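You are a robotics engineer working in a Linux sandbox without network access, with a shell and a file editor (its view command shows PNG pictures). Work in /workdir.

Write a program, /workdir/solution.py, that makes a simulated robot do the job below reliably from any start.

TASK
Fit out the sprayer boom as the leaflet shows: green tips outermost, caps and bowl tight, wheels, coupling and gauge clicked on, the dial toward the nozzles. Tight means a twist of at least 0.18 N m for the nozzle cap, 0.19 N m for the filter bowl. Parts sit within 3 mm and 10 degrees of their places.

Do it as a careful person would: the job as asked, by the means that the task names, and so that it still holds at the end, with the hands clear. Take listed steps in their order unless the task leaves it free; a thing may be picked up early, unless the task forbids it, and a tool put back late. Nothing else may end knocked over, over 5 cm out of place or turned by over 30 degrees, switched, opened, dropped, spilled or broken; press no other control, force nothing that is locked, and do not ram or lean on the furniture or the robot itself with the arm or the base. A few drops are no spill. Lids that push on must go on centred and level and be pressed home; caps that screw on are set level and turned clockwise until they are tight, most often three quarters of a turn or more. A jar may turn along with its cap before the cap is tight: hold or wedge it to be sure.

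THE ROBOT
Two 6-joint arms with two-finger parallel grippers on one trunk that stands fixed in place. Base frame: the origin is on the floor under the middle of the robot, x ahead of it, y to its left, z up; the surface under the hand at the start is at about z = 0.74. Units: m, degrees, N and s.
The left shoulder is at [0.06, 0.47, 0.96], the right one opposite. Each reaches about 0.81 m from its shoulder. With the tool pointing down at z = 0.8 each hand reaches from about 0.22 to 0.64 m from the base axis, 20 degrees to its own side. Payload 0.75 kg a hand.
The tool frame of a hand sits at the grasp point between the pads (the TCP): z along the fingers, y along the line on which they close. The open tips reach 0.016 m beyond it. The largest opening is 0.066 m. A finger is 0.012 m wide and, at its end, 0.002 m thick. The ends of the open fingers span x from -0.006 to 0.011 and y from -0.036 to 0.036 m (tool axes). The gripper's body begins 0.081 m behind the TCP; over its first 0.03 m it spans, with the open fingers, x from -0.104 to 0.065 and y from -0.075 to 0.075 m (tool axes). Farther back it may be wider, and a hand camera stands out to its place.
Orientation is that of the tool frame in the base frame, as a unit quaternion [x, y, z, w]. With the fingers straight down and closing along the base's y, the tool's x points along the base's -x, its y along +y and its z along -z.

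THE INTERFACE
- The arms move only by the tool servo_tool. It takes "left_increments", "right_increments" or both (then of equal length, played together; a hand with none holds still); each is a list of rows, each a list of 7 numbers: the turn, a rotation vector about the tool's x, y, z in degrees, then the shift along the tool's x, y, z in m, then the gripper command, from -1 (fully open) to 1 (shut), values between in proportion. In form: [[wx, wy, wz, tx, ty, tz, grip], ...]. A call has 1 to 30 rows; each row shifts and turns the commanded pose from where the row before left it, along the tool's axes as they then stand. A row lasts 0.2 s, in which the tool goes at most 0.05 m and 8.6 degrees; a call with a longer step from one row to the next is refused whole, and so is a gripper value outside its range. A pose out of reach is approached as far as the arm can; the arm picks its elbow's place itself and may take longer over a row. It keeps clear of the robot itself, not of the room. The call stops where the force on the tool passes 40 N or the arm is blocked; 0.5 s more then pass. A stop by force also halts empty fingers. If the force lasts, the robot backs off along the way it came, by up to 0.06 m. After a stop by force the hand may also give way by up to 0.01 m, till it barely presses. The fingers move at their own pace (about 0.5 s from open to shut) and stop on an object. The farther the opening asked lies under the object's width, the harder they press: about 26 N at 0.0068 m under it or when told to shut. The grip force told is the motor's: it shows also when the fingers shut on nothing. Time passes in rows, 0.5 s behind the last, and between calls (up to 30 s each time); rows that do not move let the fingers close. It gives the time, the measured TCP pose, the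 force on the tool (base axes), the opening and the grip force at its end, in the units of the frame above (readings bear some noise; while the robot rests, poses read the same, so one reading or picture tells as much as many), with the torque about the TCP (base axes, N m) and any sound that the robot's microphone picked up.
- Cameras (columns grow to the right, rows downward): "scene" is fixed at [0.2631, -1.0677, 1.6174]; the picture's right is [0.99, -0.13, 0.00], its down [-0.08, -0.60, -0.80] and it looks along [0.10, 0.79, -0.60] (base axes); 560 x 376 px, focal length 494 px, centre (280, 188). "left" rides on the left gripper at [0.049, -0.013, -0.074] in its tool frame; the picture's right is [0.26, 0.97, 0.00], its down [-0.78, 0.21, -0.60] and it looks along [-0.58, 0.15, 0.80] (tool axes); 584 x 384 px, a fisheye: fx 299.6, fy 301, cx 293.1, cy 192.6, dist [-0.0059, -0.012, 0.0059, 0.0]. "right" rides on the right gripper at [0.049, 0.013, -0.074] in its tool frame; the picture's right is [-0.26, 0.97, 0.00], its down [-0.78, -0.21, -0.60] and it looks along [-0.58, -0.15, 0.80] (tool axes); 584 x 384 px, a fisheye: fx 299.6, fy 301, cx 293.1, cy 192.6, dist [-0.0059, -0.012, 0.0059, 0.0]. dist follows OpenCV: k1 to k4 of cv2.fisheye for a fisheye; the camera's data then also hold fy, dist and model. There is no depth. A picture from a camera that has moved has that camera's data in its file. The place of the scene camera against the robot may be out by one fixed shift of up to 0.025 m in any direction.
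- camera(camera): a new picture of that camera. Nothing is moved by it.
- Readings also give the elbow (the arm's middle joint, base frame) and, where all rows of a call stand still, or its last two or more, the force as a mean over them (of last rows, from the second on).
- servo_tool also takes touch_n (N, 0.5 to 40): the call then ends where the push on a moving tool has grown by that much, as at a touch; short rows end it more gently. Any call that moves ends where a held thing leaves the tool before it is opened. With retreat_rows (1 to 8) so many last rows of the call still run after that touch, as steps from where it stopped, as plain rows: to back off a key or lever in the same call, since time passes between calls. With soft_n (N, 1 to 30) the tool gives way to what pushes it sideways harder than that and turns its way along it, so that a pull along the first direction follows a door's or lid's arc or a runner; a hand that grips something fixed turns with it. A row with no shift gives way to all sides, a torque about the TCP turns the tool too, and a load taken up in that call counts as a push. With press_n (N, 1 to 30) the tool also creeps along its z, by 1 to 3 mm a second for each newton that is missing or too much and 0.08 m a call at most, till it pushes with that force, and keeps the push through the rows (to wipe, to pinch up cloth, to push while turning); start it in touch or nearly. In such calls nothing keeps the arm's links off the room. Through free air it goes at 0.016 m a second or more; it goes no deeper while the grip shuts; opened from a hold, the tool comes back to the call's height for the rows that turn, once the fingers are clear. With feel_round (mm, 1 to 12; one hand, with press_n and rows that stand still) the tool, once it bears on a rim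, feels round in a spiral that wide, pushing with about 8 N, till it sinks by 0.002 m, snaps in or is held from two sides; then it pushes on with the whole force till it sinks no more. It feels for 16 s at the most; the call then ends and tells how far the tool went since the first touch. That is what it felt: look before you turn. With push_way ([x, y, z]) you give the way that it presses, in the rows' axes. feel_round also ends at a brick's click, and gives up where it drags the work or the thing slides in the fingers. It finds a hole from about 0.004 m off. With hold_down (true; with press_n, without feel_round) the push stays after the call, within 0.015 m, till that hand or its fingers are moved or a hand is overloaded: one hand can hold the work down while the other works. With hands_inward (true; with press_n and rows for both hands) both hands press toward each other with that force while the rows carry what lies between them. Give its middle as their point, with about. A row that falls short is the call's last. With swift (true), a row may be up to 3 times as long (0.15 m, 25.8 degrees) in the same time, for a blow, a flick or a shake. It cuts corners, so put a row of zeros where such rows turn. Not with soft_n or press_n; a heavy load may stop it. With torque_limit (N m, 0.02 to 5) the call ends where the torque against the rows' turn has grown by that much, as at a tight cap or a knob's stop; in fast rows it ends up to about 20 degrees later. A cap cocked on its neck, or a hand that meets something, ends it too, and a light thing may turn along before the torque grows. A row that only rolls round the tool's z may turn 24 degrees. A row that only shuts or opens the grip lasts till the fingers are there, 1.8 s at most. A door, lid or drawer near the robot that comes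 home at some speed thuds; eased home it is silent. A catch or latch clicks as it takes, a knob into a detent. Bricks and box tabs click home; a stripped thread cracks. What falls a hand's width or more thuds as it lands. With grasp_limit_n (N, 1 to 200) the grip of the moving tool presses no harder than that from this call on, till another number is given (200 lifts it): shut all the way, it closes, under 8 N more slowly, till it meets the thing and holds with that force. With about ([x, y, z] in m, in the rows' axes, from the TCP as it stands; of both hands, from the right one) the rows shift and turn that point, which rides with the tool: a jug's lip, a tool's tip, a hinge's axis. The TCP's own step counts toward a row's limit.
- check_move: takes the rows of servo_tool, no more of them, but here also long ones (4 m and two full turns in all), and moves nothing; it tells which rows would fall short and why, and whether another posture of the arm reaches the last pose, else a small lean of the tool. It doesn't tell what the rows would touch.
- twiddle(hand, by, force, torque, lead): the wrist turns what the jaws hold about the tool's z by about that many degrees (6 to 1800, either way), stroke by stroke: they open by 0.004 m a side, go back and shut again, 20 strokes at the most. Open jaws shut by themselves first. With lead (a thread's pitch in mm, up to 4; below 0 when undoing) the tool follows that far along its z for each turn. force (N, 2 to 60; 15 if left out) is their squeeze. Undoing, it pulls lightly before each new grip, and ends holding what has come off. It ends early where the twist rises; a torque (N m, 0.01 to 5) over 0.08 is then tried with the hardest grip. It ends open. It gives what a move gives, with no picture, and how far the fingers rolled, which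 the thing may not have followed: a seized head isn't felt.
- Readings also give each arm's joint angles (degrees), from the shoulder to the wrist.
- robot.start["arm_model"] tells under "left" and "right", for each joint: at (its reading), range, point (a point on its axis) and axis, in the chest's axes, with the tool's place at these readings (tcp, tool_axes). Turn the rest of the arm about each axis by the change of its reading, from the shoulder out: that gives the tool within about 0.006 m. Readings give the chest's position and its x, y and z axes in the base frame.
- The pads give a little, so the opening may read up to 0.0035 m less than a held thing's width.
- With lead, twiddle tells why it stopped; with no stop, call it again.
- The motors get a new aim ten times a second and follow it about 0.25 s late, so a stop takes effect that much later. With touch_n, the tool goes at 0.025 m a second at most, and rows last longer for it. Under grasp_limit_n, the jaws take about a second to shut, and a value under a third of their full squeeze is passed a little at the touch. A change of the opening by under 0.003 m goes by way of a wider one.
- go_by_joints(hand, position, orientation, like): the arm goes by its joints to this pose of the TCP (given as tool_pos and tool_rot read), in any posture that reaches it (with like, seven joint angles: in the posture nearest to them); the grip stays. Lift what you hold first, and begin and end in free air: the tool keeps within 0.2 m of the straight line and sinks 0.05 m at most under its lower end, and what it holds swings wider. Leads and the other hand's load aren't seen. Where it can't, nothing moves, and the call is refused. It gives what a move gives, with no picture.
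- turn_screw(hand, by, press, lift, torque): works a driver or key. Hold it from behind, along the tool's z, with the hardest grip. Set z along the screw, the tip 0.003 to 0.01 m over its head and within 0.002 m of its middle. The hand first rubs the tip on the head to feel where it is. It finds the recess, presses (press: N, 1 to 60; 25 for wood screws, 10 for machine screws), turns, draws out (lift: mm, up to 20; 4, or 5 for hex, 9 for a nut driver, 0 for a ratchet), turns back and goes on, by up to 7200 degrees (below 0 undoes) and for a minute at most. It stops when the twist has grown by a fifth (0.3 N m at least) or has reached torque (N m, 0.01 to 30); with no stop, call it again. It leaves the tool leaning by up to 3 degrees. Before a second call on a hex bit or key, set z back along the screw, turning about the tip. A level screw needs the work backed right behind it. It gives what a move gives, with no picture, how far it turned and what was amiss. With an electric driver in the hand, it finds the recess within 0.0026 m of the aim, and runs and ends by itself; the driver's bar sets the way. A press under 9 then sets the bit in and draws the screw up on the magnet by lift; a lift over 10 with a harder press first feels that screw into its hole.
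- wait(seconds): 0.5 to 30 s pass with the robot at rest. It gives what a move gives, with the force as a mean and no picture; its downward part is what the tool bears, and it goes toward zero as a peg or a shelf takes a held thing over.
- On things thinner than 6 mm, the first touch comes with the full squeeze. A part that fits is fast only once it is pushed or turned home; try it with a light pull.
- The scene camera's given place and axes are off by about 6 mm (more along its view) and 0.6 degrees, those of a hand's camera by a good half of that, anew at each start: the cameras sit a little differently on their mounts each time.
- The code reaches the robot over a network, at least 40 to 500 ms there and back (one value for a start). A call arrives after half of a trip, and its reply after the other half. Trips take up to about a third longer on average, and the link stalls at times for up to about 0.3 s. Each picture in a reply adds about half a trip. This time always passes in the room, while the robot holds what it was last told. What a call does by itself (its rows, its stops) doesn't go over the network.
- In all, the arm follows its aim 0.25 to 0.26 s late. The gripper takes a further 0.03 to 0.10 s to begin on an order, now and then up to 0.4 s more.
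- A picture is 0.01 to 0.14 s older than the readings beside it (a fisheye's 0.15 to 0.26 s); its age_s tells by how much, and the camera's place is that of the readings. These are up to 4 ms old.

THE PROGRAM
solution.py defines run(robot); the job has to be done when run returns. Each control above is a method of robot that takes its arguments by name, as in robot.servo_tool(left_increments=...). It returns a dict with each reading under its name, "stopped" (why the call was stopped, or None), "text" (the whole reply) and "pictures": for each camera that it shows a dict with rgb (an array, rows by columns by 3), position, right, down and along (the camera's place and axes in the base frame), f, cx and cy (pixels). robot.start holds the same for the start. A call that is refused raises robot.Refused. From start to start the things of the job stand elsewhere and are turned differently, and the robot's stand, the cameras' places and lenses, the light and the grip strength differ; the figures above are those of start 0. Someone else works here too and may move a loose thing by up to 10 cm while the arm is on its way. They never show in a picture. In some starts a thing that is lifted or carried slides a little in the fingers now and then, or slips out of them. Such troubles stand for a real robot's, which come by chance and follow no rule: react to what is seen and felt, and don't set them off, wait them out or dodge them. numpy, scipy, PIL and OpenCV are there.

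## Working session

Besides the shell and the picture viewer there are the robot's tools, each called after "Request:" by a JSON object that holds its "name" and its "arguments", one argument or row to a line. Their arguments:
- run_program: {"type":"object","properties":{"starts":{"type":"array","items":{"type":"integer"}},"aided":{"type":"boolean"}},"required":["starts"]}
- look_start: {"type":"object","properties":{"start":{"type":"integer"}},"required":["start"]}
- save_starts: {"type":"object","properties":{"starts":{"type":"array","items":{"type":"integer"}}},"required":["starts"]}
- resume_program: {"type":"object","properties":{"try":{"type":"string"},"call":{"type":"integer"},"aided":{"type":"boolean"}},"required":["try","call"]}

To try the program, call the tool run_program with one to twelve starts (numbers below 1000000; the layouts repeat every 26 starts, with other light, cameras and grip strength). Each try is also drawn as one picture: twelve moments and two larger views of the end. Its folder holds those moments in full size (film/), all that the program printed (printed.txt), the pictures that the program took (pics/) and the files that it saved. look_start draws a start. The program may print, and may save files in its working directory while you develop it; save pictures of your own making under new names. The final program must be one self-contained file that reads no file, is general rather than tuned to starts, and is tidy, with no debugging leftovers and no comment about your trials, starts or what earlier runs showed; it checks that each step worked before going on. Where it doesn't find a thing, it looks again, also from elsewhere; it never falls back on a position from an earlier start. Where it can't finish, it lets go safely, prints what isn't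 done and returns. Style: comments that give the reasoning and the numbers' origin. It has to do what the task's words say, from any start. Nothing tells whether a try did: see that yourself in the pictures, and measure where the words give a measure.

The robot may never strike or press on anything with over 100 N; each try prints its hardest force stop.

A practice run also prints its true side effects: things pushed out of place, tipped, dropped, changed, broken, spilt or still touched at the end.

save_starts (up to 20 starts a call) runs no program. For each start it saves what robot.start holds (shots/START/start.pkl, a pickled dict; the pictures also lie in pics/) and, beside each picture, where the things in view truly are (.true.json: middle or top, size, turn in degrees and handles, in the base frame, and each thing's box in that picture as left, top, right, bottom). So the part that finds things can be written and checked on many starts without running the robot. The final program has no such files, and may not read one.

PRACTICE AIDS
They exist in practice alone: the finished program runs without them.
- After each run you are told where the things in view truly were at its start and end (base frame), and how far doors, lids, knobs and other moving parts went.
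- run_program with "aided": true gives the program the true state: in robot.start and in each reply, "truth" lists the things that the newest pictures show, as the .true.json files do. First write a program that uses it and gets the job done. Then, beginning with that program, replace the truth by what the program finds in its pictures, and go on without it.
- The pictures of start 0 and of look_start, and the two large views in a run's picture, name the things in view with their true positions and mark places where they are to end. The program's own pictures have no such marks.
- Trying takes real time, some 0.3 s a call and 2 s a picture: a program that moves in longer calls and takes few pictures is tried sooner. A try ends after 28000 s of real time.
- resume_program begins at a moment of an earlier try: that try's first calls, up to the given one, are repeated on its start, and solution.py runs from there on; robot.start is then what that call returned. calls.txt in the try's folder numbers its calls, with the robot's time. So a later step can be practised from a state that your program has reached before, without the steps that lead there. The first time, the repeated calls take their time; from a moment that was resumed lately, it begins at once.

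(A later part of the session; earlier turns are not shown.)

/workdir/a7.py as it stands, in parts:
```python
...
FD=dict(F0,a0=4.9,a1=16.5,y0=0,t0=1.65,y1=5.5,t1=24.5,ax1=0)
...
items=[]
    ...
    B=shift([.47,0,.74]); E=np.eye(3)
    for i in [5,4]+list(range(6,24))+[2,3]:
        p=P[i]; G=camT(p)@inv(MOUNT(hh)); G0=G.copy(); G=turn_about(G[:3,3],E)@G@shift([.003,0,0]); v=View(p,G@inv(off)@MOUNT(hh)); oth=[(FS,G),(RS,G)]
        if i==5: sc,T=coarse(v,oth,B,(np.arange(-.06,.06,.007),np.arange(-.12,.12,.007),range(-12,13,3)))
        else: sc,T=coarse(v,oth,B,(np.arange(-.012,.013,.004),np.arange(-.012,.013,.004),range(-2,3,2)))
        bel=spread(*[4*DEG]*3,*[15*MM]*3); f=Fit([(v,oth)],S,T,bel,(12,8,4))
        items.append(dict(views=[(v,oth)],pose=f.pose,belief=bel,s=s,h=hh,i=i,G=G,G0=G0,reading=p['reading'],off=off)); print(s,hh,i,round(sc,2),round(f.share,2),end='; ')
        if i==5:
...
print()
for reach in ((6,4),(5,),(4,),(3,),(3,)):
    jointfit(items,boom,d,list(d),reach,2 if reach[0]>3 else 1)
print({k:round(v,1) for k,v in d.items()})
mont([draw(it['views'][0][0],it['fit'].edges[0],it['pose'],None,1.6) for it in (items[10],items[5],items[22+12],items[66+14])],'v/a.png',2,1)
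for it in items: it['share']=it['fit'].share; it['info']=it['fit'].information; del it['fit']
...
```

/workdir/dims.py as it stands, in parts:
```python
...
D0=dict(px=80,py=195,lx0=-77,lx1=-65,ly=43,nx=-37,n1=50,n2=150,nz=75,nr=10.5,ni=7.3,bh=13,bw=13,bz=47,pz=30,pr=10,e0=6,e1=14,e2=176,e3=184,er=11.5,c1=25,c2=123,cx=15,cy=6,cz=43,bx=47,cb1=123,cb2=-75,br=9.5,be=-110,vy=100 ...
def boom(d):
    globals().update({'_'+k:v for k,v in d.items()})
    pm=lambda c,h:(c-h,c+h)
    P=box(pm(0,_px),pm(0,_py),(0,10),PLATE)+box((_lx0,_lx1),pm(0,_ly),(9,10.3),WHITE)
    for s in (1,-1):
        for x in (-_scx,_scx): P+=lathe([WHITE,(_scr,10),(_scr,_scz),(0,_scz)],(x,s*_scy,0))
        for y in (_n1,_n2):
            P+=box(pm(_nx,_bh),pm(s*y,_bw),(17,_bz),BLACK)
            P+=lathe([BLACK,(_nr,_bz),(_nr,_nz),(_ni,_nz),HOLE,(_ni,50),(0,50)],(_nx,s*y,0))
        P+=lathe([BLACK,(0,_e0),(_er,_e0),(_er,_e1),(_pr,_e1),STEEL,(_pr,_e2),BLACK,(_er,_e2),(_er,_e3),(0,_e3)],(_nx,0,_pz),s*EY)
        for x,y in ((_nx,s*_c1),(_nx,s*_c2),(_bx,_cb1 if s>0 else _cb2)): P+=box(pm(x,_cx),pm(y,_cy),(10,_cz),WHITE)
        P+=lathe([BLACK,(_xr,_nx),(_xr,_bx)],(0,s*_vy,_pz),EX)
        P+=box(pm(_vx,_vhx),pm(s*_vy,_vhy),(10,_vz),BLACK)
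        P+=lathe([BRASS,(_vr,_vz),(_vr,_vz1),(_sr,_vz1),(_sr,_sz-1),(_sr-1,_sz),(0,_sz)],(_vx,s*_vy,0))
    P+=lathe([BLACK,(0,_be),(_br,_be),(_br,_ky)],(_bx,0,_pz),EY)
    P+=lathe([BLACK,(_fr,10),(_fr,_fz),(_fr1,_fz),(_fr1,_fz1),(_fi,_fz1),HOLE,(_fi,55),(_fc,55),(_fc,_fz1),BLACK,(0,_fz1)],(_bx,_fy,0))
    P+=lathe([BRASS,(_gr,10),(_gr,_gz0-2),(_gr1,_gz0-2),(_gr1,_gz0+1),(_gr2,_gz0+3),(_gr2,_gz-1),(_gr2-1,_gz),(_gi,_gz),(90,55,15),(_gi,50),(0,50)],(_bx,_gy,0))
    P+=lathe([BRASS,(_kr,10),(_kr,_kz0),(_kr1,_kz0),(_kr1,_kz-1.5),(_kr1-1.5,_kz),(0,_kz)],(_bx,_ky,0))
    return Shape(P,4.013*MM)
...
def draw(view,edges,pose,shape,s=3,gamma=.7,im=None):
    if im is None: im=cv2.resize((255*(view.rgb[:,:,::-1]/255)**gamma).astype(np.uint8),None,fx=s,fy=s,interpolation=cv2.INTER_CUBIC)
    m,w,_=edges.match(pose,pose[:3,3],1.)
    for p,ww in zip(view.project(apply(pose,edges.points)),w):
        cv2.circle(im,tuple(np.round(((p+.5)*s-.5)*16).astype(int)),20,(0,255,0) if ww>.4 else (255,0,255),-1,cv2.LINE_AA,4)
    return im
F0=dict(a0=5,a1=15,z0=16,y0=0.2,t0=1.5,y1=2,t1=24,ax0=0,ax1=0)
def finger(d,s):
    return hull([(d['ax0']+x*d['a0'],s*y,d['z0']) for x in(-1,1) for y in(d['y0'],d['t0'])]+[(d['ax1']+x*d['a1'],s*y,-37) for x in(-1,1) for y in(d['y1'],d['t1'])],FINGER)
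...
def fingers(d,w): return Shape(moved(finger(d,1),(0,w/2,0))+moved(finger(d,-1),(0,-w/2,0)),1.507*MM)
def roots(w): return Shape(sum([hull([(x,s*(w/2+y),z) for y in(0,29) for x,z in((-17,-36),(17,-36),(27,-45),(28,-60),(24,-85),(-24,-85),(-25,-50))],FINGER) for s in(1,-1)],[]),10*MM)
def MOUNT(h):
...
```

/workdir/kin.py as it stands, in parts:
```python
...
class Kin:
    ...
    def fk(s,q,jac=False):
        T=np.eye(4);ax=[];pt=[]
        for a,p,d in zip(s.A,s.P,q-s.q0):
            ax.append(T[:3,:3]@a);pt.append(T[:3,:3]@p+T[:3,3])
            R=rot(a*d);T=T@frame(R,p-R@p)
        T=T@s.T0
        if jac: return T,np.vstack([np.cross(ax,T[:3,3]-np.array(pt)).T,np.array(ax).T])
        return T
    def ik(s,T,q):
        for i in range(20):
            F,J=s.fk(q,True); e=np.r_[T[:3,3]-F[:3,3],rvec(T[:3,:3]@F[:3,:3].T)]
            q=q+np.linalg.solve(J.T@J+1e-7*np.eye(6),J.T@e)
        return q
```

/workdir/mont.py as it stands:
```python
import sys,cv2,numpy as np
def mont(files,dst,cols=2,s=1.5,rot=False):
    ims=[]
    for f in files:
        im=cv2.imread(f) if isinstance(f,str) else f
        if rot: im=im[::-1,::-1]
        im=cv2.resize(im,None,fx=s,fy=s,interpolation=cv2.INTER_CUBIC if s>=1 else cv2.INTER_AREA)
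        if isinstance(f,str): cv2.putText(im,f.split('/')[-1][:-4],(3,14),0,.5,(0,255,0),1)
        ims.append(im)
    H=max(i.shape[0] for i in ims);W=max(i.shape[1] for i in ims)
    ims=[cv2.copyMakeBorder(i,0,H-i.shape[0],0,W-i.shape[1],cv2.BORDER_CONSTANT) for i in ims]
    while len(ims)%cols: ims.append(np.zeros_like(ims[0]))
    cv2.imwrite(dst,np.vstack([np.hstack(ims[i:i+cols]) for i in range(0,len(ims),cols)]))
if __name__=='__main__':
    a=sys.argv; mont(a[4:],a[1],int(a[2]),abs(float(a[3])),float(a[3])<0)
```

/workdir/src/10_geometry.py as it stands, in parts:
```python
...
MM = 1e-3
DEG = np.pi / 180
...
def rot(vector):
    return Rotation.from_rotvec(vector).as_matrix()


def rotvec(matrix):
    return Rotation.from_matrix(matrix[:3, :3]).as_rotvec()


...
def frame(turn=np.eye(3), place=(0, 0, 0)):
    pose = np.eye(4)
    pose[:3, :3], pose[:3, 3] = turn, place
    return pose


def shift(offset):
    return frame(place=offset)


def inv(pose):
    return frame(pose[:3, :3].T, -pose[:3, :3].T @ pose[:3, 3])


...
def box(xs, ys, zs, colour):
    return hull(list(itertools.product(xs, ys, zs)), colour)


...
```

View /workdir/v/a.png

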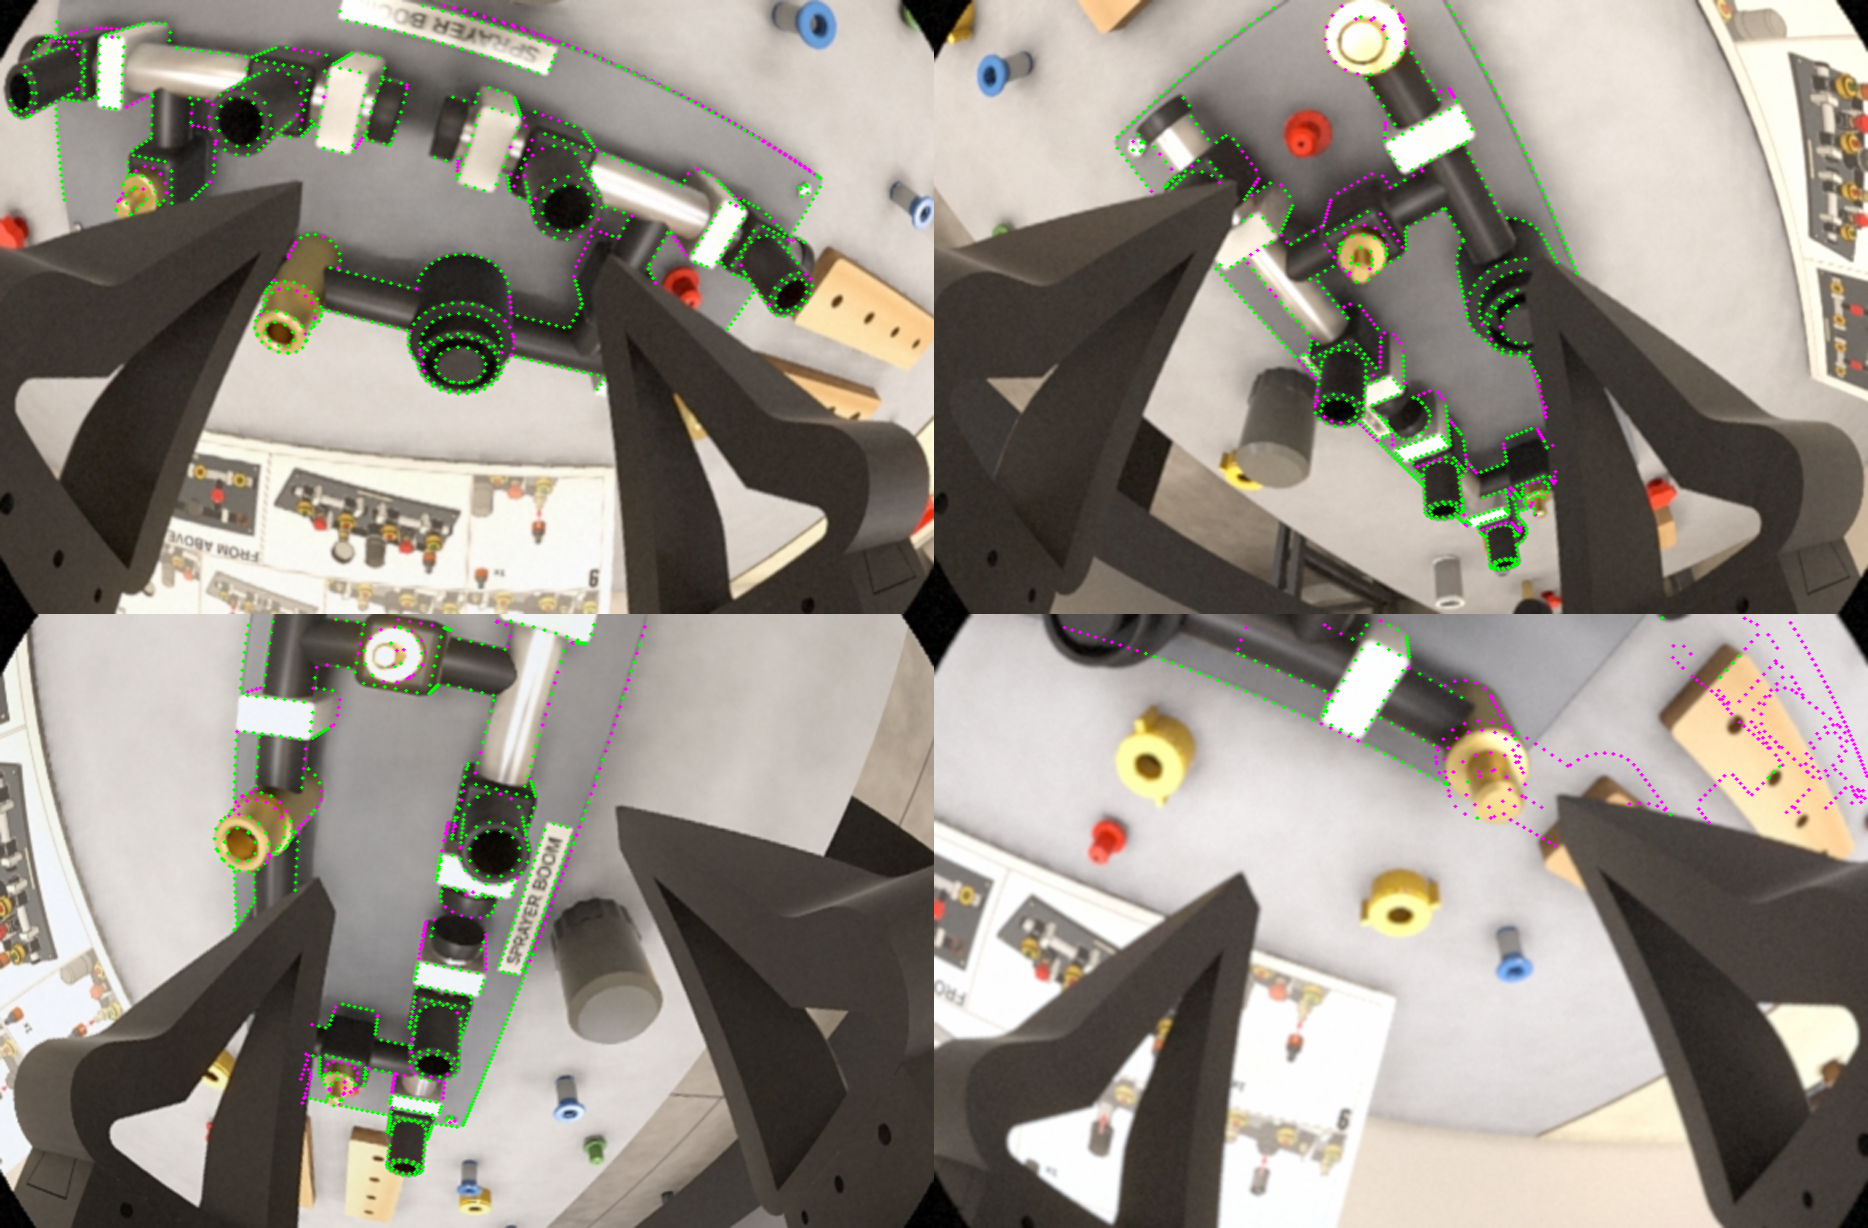

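```bash
cd /workdir; export OMP_NUM_THREADS=1 OPENBLAS_NUM_THREADS=1; python3 - <<'E'
import pickle,re
s=open('dims.py').read()
s=s.replace("(17,_bz)","(_bz0,_bz)").replace("(10,_vz),BLACK","(_vz0,_vz),BLACK").replace("box(pm(0,_px),","box((_px0,_px),")
s=s.replace("(_gr,10),(_gr,_gz0-2),(_gr1,_gz0-2),(_gr1,_gz0+1),(_gr2,_gz0+3)","(_gr,10),(_gr,_gz00),(_gr1,_gz00),(_gr1,_gz0),(_gr2,_gz01)")
s=s.replace("(_fi,55),(_fc,55),(_fc,_fz1),BLACK,(0,_fz1)","(_fi,52),(_fc,52),(_fc,_fz2),BLACK,(0,_fz2)")
s=s.replace("def boom(d):","D0.update({'px': 78.7, 'py': 195.1, 'lx0': -76.5, 'lx1': -63.9, 'ly': 42.4, 'nx': -37, 'n1': 50, 'n2': 150, 'nz': 73.6, 'nr': 10.4, 'ni': 7.7, 'bh': 12.6, 'bw': 11.7, 'bz': 46.1, 'pz': 32.2, 'pr': 9.5, 'e0': 7.5, 'e1': 15.9, 'e2': 179.9, 'e3': 188.1, 'er': 11.5, 'c1': 26.0, 'c2': 125.5, 'cx': 14.8, 'cy': 6.8, 'cz': 44.1, 'bx': 47.2, 'cb1': 122.5, 'cb2': -72.3, 'br': 9.4, 'be': -112.2, 'vy': 100.4, 'vx': 6.1, 'xr': 8.6, 'vhx': 13.4, 'vhy': 12.3, 'vz': 47.4, 'vr': 10, 'vz1': 54.0, 'sr': 4, 'sz': 69.8, 'fy': 42.2, 'fr': 22.9, 'fz': 47.3, 'fr1': 17.5, 'fz1': 59.9, 'fi': 15.7, 'fc': 10.4, 'gy': -32.2, 'gr': 12.2, 'gz0': 50, 'gr1': 13.0, 'gr2': 11.0, 'gz': 67.4, 'gi': 6.3, 'ky': 165.5, 'kr': 13.7, 'kz0': 51.0, 'kr1': 6.8, 'kz': 72.0, 'scx': 68.2, 'scy': 184.8, 'scr': 3.5, 'scz': 12},bz0=20,vz0=19,px0=-79.5,gz00=47,gz01=51,fz2=59)\ndef boom(d):")
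s=s.replace("def finger(d,s)","FD={'a0': 4.93, 'a1': 19.53, 'z0': 16, 'y0': 0.02, 't0': 1.76, 'y1': 5.09, 't1': 24.89, 'ax0': 0, 'ax1': -3.78}\ndef finger(d,s)")
s=s.replace("((-17,-36),(17,-36),(27,-45),(28,-60),(24,-85),(-24,-85),(-25,-50))","((-24,-36),(16,-36),(26,-44),(27,-60),(20,-85),(-38,-85))").replace("for y in(0,29)","for y in(4.5,29)")
open('dims.py','w').write(s)
s=open('a7.py').read()
s=re.sub(r"FD=dict.*\n","",s).replace("np.arange(-.12,.12,.007)","np.arange(-.2,.12,.007)").replace("[5,4]+list(range(6,24))+[2,3]","[5,4]+list(range(6,24))+[2,3]").replace("; print(s,hh,i,round(sc,2),round(f.share,2),end='; ')","").replace("@f.pose\n","@f.pose; print(s,hh,sc,B[:3,3],rotvec(B)/DEG)\n")
s=s.replace("list(d),reach","[k for k in d if k not in('n1','n2','nx')],reach").replace("((6,4),(5,),(4,),(3,),(3,))","((6,4),(5,),(4,),(4,),(3,),(3,),(3,))")
s=s.replace("None,1.6) for it in (items[10],items[5],items[22+12],items[66+14])],'v/a.png',2,1)","None,3)[:700] for it in (items[22+11],items[110+16])],'v/a.png',1,1)")
open('a7.py','w').write(s)
E
time python3 a7.py
```

```text
0 left 0.7680552 [0.473 0.018 0.741] [ 0.     0.    -1.819]
0 right 0.72986734 [0.468 0.024 0.74 ] [ 0.    -0.     1.987]
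3 left 0.57745343 [ 0.468 -0.186  0.737] [ 0.     0.    -0.851]
3 right 0.6020518 [ 0.467 -0.176  0.739] [ 0.     0.    -1.281]
8 left 0.82354146 [0.472 0.01  0.74 ] [ 0.    -0.    -3.949]
8 right 0.7602952 [0.472 0.025 0.739] [0.    0.    0.954]

rms 1.005 share 0.558 step 1.56
rms 0.912 share 0.587 step 1.04
rms 0.868 share 0.591 step 0.32
rms 0.868 share 0.591 step 0.14
rms 0.676 share 0.592 step 0.34
rms 0.66 share 0.594 step 0.14
rms 0.655 share 0.594 step 0.03
{'px': 78.4, 'py': 194.4, 'lx0': -76.3, 'lx1': -63.7, 'ly': 42.2, 'nx': -37, 'n1': 50, 'n2': 150, 'nz': 73.4, 'nr': 10.4, 'ni': 7.6, 'bh': 12.6, 'bw': 11.6, 'bz': 46.0, 'pz': 32.2, 'pr': 9.5, 'e0': 7.4, 'e1': 15.8, 'e2': 179.3, 'e3': 187.5, 'er': 11.4, 'c1': 25.9, 'c2': 125.0, 'cx': 14.8, 'cy': 6.8, 'cz': 44.0, 'bx': 47.0, 'cb1': 122.0, 'cb2': -72.1, 'br': 9.3, 'be': -111.7, 'vy': 100.0, 'vx': 6.1, 'xr': 8.5, 'vhx': 12.4, 'vhy': 11.5, 'vz': 49.2, 'vr': 8.8, 'vz1': 56.9, 'sr': 3.7, 'sz': 69.7, 'fy': 42.0, 'fr': 22.7, 'fz': 47.2, 'fr1': 17.5, 'fz1': 59.4, 'fi': 15.5, 'fc': 10.4, 'gy': -32.1, 'gr': 12.2, 'gz0': 49.8, 'gr1': 13.1, 'gr2': 10.9, 'gz': 67.2, 'gi': 6.2, 'ky': 164.9, 'kr': 12.6, 'kz0': 51.0, 'kr1': 6.8, 'kz': 71.9, 'scx': 68.1, 'scy': 184.1, 'scr': 3.0, 'scz': 11.5, 'bz0': 18.5, 'vz0': 19.2, 'px0': -78.5, 'gz00': 48.0, 'gz01': 51.4, 'fz2': 60.4}/workdir/a7.py:8: RuntimeWarning: Mean of empty slice.
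  X=apply(inv(T),v.eye+dep[:,None]*r); k=np.flatnonzero((abs(X[:,0])<.1)&(abs(X[:,1])<.215)); k=k[::max(1,len(k)//700)]; X=X[k]; c=tone(col[k]); c-=c.mean(0)
numpy/_core/_methods.py:136: RuntimeWarning: invalid value encountered in divide
  ret = um.true_divide(
/workdir/a7.py:16: RuntimeWarning: Mean of empty slice.
  sc=(s*c).sum((1,2))/np.sqrt((s*s).sum((1,2))*(c*c*w).sum((1,2))+1e-6)*w.mean((1,2))**.3

real	2m12.983s
user	2m5.478s
sys	0m7.246s
```

View /workdir/v/a.png

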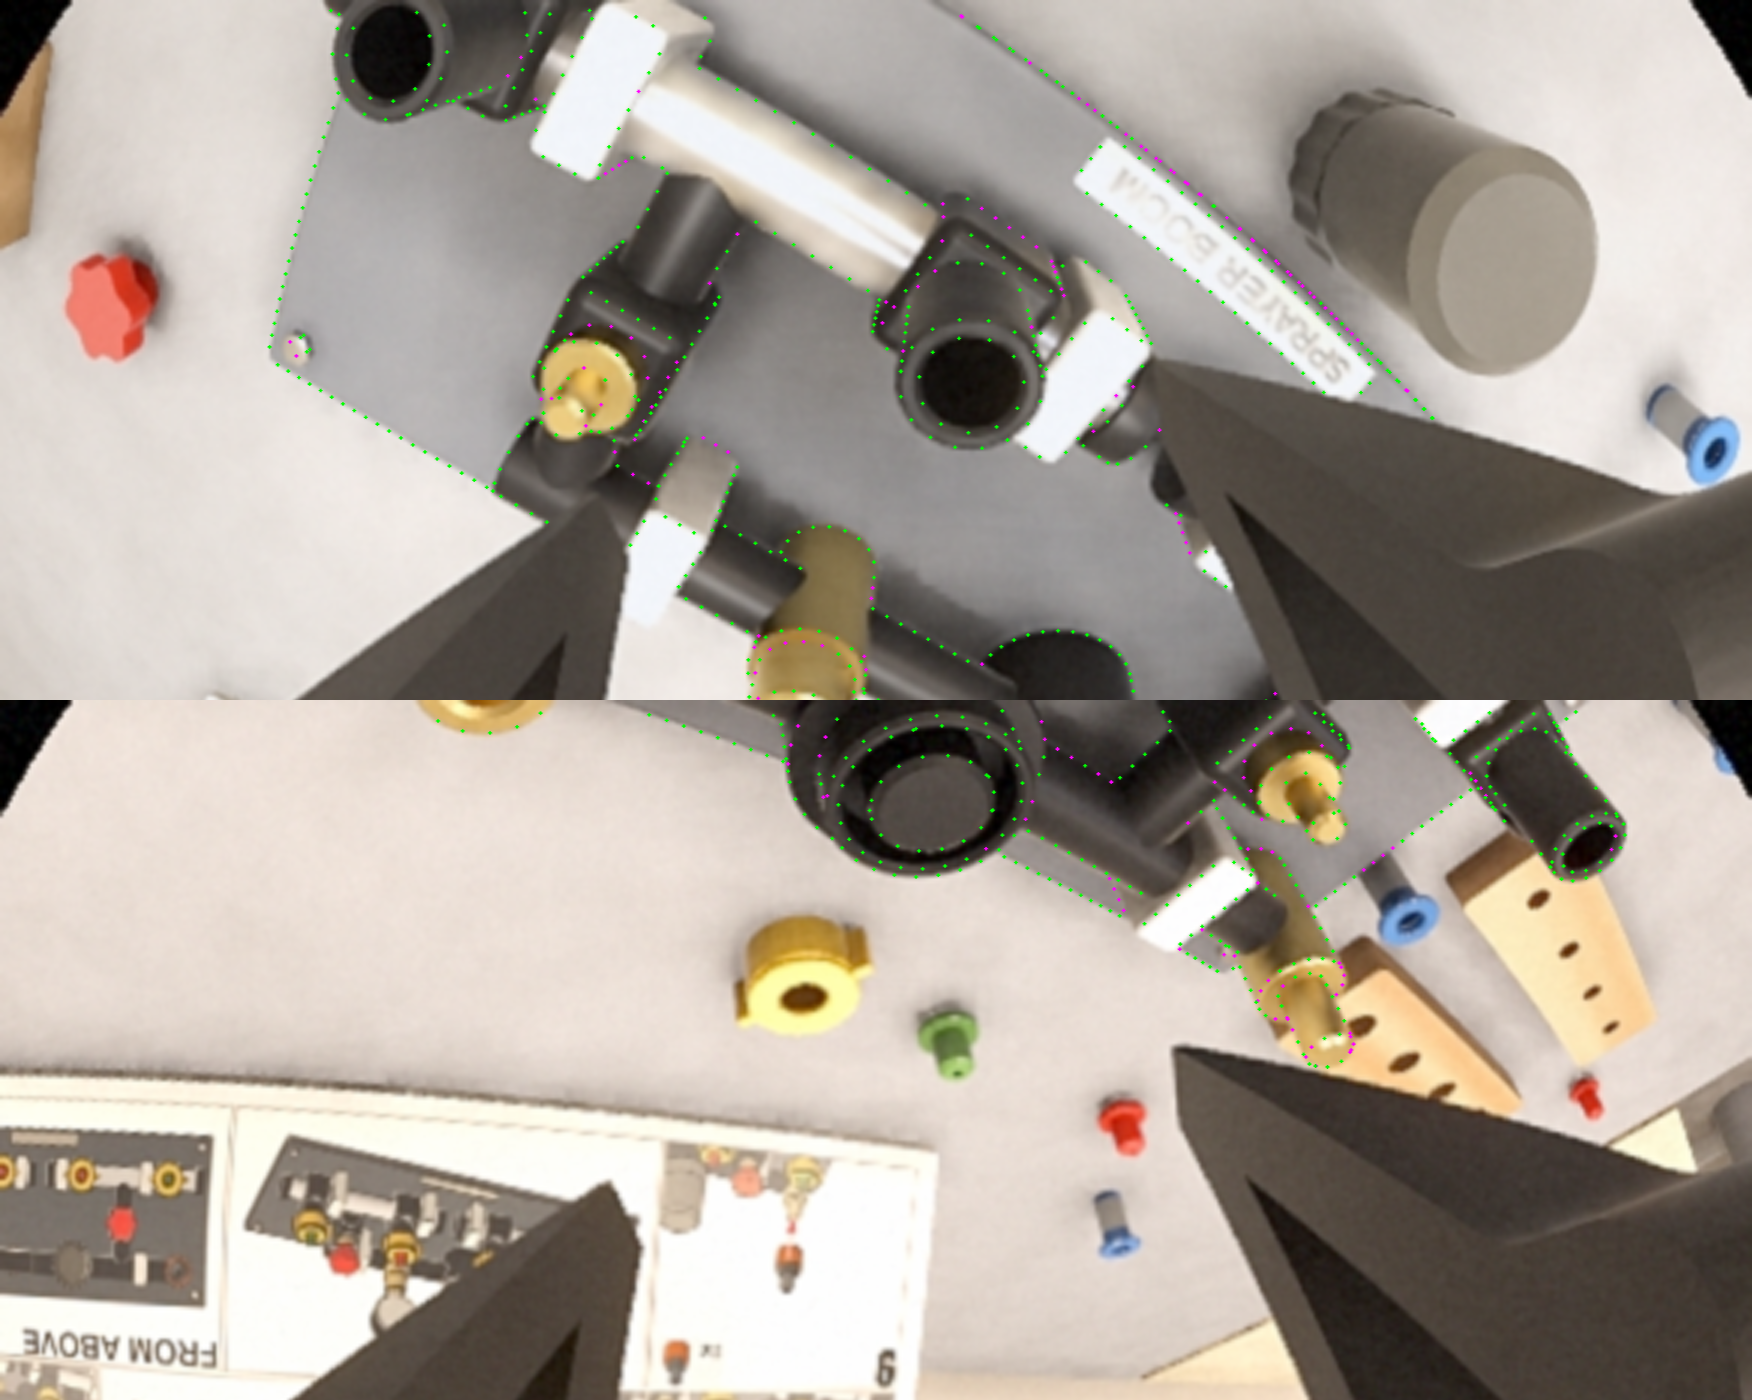

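```bash
cd /workdir; export OMP_NUM_THREADS=1 OPENBLAS_NUM_THREADS=1
cat > a8.py <<'E'
from dims import *
import kin
from scipy.optimize import least_squares
d,items=pickle.load(open('boomfit.pkl','rb'))
def tw(x): return frame(rot(x[:3]),x[3:6])
for s in (0,3,8):
  st=pickle.load(open(f'shots/{s}/start.pkl','rb'))
  for h in('left','right'):
    K=kin.Kin(st,h); I=[it for it in items if it['s']==s and it['h']==h and it['share']>.45 and np.sqrt(np.trace(np.linalg.inv(it['info'])[:3,:3]))<.25*DEG]
    Q=[K.ik(it['G0'],np.radians(it['reading'][h+'_joint angles'])[kin.J6]) for it in I]
    Js=[K.fk(q,True)[1] for q in Q]
    M=[inv(it['pose'])@it['G']@shift([-.0035,0,0]) for it in I]
    def res(x,mode):
        o=[]
        for q,m,it,J in zip(Q,M,I,Js):
            T=it['G0']
            if mode>=1:
                dq=np.r_[0,x[12:16],0]
                if mode>=2: dq=dq+np.r_[0,x[16]*np.sin(q[1]+.196)+x[17]*np.sin(q[1]+q[2]),x[18]*np.sin(q[1]+q[2]),0,x[19]*np.sin(q[1]+q[2]+q[4]),0]
                t=J@dq; T=frame(rot(t[3:])@T[:3,:3],T[:3,3]+t[:3])
            T=T@tw(x[6:12]); W=shift([.47,0,.74])@tw(x[:6])@m
            o.append(np.r_[rotvec(W@inv(T))/DEG*2,(W-T)[:3,3]/MM])
        return np.r_[np.ravel(o),x[12:]/DEG*.3]
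    for mode in (0,1,2):
        r=least_squares(res,np.zeros(20),args=(mode,),loss='soft_l1',x_scale=.01); e=r.fun[:-8].reshape(-1,6)*[.5,.5,.5,1,1,1]
        print(s,h,len(I),mode,'rms',e.std(0).round(2),'B',(r.x[:3]/DEG).round(1),(r.x[3:6]/MM).round(1),'tool',(r.x[6:9]/DEG).round(1),(r.x[9:12]/MM).round(1),(r.x[12:12+4*mode]/DEG).round(1))
    if s==8 and h=='left':
        for it,q,ee in zip(I,Q,e): print(it['i'],(q/DEG).round(0),ee.round(1))
E
python3 a8.py
```

```text
0 left 19 0 rms [0.17 0.17 0.15 0.36 0.38 0.54] B [-0.2  0.2  0.2] [ 2.9 20.8 -0.1] tool [-0.2 -0.1 -1.7] [-0.4  0.2  1.6] []
0 left 19 1 rms [0.07 0.14 0.05 0.29 0.23 0.34] B [-0.2 -0.2  0.2] [ 5.5 22.4  5.2] tool [ 0.  -0.2 -1.9] [-0.4  0.3  0.7] [-0.4 -0.1 -0.6  0.3]
0 left 19 2 rms [0.07 0.13 0.05 0.29 0.21 0.33] B [-0.2 -0.2  0.2] [ 5.3 22.7  6.2] tool [ 0.  -0.2 -1.9] [-0.4  0.3  0.5] [-0.6 -0.4 -0.6  0.2  0.1 -0.1  0.5  0. ]
0 right 18 0 rms [0.86 0.76 0.7  1.58 1.71 2.79] B [ 1.9  0.5 -0.7] [ 0.8 25.4  0.7] tool [1.3 0.  1.3] [-0.5  0.7  3.7] []
0 right 18 1 rms [0.08 0.17 0.08 0.37 0.34 0.34] B [ 0.4 -0.6 -1.1] [10.1 10.  12.4] tool [ 0.2 -0.1  2.4] [-0.3 -0.3 -0.6] [-0.9 -0.3 -3.7  1.7]
0 right 18 2 rms [0.08 0.17 0.08 0.36 0.32 0.29] B [ 0.6 -0.7 -1.1] [10.2 10.5 13.7] tool [ 0.2 -0.1  2.4] [-0.3 -0.3 -0.8] [-1.1 -0.8 -3.6  1.6 -0.3  0.4  0.6 -0. ]
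3 left 9 0 rms [0.14 0.17 0.2  0.65 0.76 0.61] B [ 0.1 -1.  -0.5] [   1.3 -182.7   -0.3] tool [ 0.2 -0.2 -0.5] [-1.   0.7 -0.3] []
3 left 9 1 rms [0.13 0.15 0.2  0.45 0.53 0.43] B [ 0.4 -0.3 -0.5] [  -1.2 -182.9   -2.7] tool [ 0.1 -0.1 -0.5] [-1.   0.6 -0.7] [ 0.7 -1.1  0.5  1. ]
3 left 9 2 rms [0.14 0.14 0.2  0.45 0.52 0.42] B [ 0.5 -0.3 -0.4] [  -1.6 -182.4   -2.3] tool [ 0.2 -0.1 -0.5] [-0.9  0.7 -0.4] [ 0.  -0.9  0.5  1.2  0.   0.5 -0.2  0.2]
3 right 16 0 rms [0.3  0.69 0.42 1.03 1.7  2.29] B [ 1.3 -0.5  0.1] [   0.3 -171.6   -4.4] tool [ 0.7  0.6 -2.1] [-0.4 -0.1  3.1] []
3 right 16 1 rms [0.15 0.22 0.33 0.56 0.71 0.77] B [-0.1  0.2 -0.4] [  -5.9 -183.9    3.3] tool [ 0.1  0.2 -1.4] [-0.4 -0.1 -2.3] [-0.2  0.1 -1.2  2.3]
3 right 16 2 rms [0.15 0.22 0.33 0.55 0.72 0.75] B [-0.2  0.2 -0.4] [  -6.1 -184.5    3.2] tool [ 0.1  0.2 -1.3] [-0.4 -0.1 -1.9] [-0.8  0.3 -1.2  2.4  0.1  0.6 -0.2  0.3]
8 left 18 0 rms [0.26 0.27 0.85 2.6  2.7  1.53] B [ 0.1 -0.3  0.2] [ 4.1 18.6  1.7] tool [-0.2  0.2 -4. ] [-0.9  0.5 -1.3] []
8 left 18 1 rms [0.25 0.27 0.85 2.31 2.18 1.51] B [ 0.2 -0.2 -0.1] [ 4.2 18.4  6. ] tool [-0.3  0.1 -3.8] [-1.   0.6 -0.6] [ 0.4 -1.8  0.   1.7]
8 left 18 2 rms [0.23 0.23 0.85 2.29 2.18 1.5 ] B [ 0.3 -0.2 -0. ] [ 4.2 19.1  5.9] tool [-0.3  0.1 -3.8] [-1.   0.6  1.4] [-0.7 -1.5 -0.   1.8  0.2  0.7 -0.2  0.8]
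5 [ 51.  44.  34.  -0. 103.  -0.] [ 0.  -0.1  0.1  0.2  0.1 -1.1]
6 [51. 42. 51. -0. 87. 49.] [-0.1  0.3 -1.2 -0.6 -0.9  3.6]
7 [ 43.  40.  54.   1.  86. -50.] [ 0.1 -0.3  0.9 -1.1 -1.  -0.8]
8 [  36.   41.   51.    0.   88. -100.] [-0.2  0.1  0.6  0.3 -1.5 -0.6]
9 [  36.   44.   58.   -0.   77. -100.] [-0.3  0.  -0.   0.7  0.2  4.9]
10 [ 36.  45.  58.  -0.  78. -40.] [-0.1 -0.  -1.2  0.1  0.6  0.6]
11 [36. 45. 58.  0. 77. 30.] [ 0.   0.  -1.1 -0.6  0.1  0.8]
13 [40. 35. 77. -0. 68. 51.] [-0.  -0.   1.   0.4  0.  -0.3]
14 [49. 51. 45. -0. 83. 50.] [-0.   0.1  0.3  0.3  5.1 -0.4]
15 [49. 54. 41.  0. 85. -0.] [ 0.1 -0.1  1.1  0.3 -0.1  0.3]
16 [ 49.  54.  42.  -0.  85. -70.] [ 0.1  0.   0.9 -0.1  0.6  0.1]
17 [ 43.  57.  34.   0.  76. -70.] [ 0.6  0.7 -0.6 -5.5 -0.4 -1.1]
18 [43. 57. 37.  0. 72. -1.] [ 0.1  0.1 -1.1  0.1 -0.1  0.3]
19 [43. 56. 37. -0. 73. 50.] [ 0.2  0.3 -0.9 -0.5 -0.4 -0.6]
21 [57. 58. 36. -0. 56. -0.] [-0.4 -0.3  0.7  7.5  4.3  0.4]
22 [51. 37. 80.  1. 29. -1.] [-0.1 -0.1 -0.4 -1.5 -5.7 -0.1]
23 [56. 50. 48. -0. 80. 50.] [-0.4 -0.  -0.8  1.5 -0.1 -0.1]
2 [ 26.  11. 104.  -1.  65. -59.] [ 0.  -0.3  0.9  0.   1.6 -0.2]
8 right 17 0 rms [0.13 0.2  0.3  0.64 1.55 0.48] B [-0.1 -0.1 -0.4] [ 3.4 19.7 -2.3] tool [ 0.1 -0.2  1.1] [-0.7  0.3  2. ] []
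8 right 17 1 rms [0.11 0.18 0.31 0.53 1.01 0.58] B [-0.  -0.5 -0.2] [ 6.  19.8  8. ] tool [ 0.1 -0.3  0.9] [-0.7  0.   1.3] [-0.2 -1.4 -0.4  1.4]
8 right 17 2 rms [0.1  0.16 0.31 0.53 0.98 0.48] B [ 0.  -0.6 -0.2] [ 6.  19.5  9.9] tool [ 0.1 -0.3  0.9] [-0.7  0.   2.1] [-2.  -1.1 -0.4  1.5 -0.   1.5 -0.3  0.5]
```

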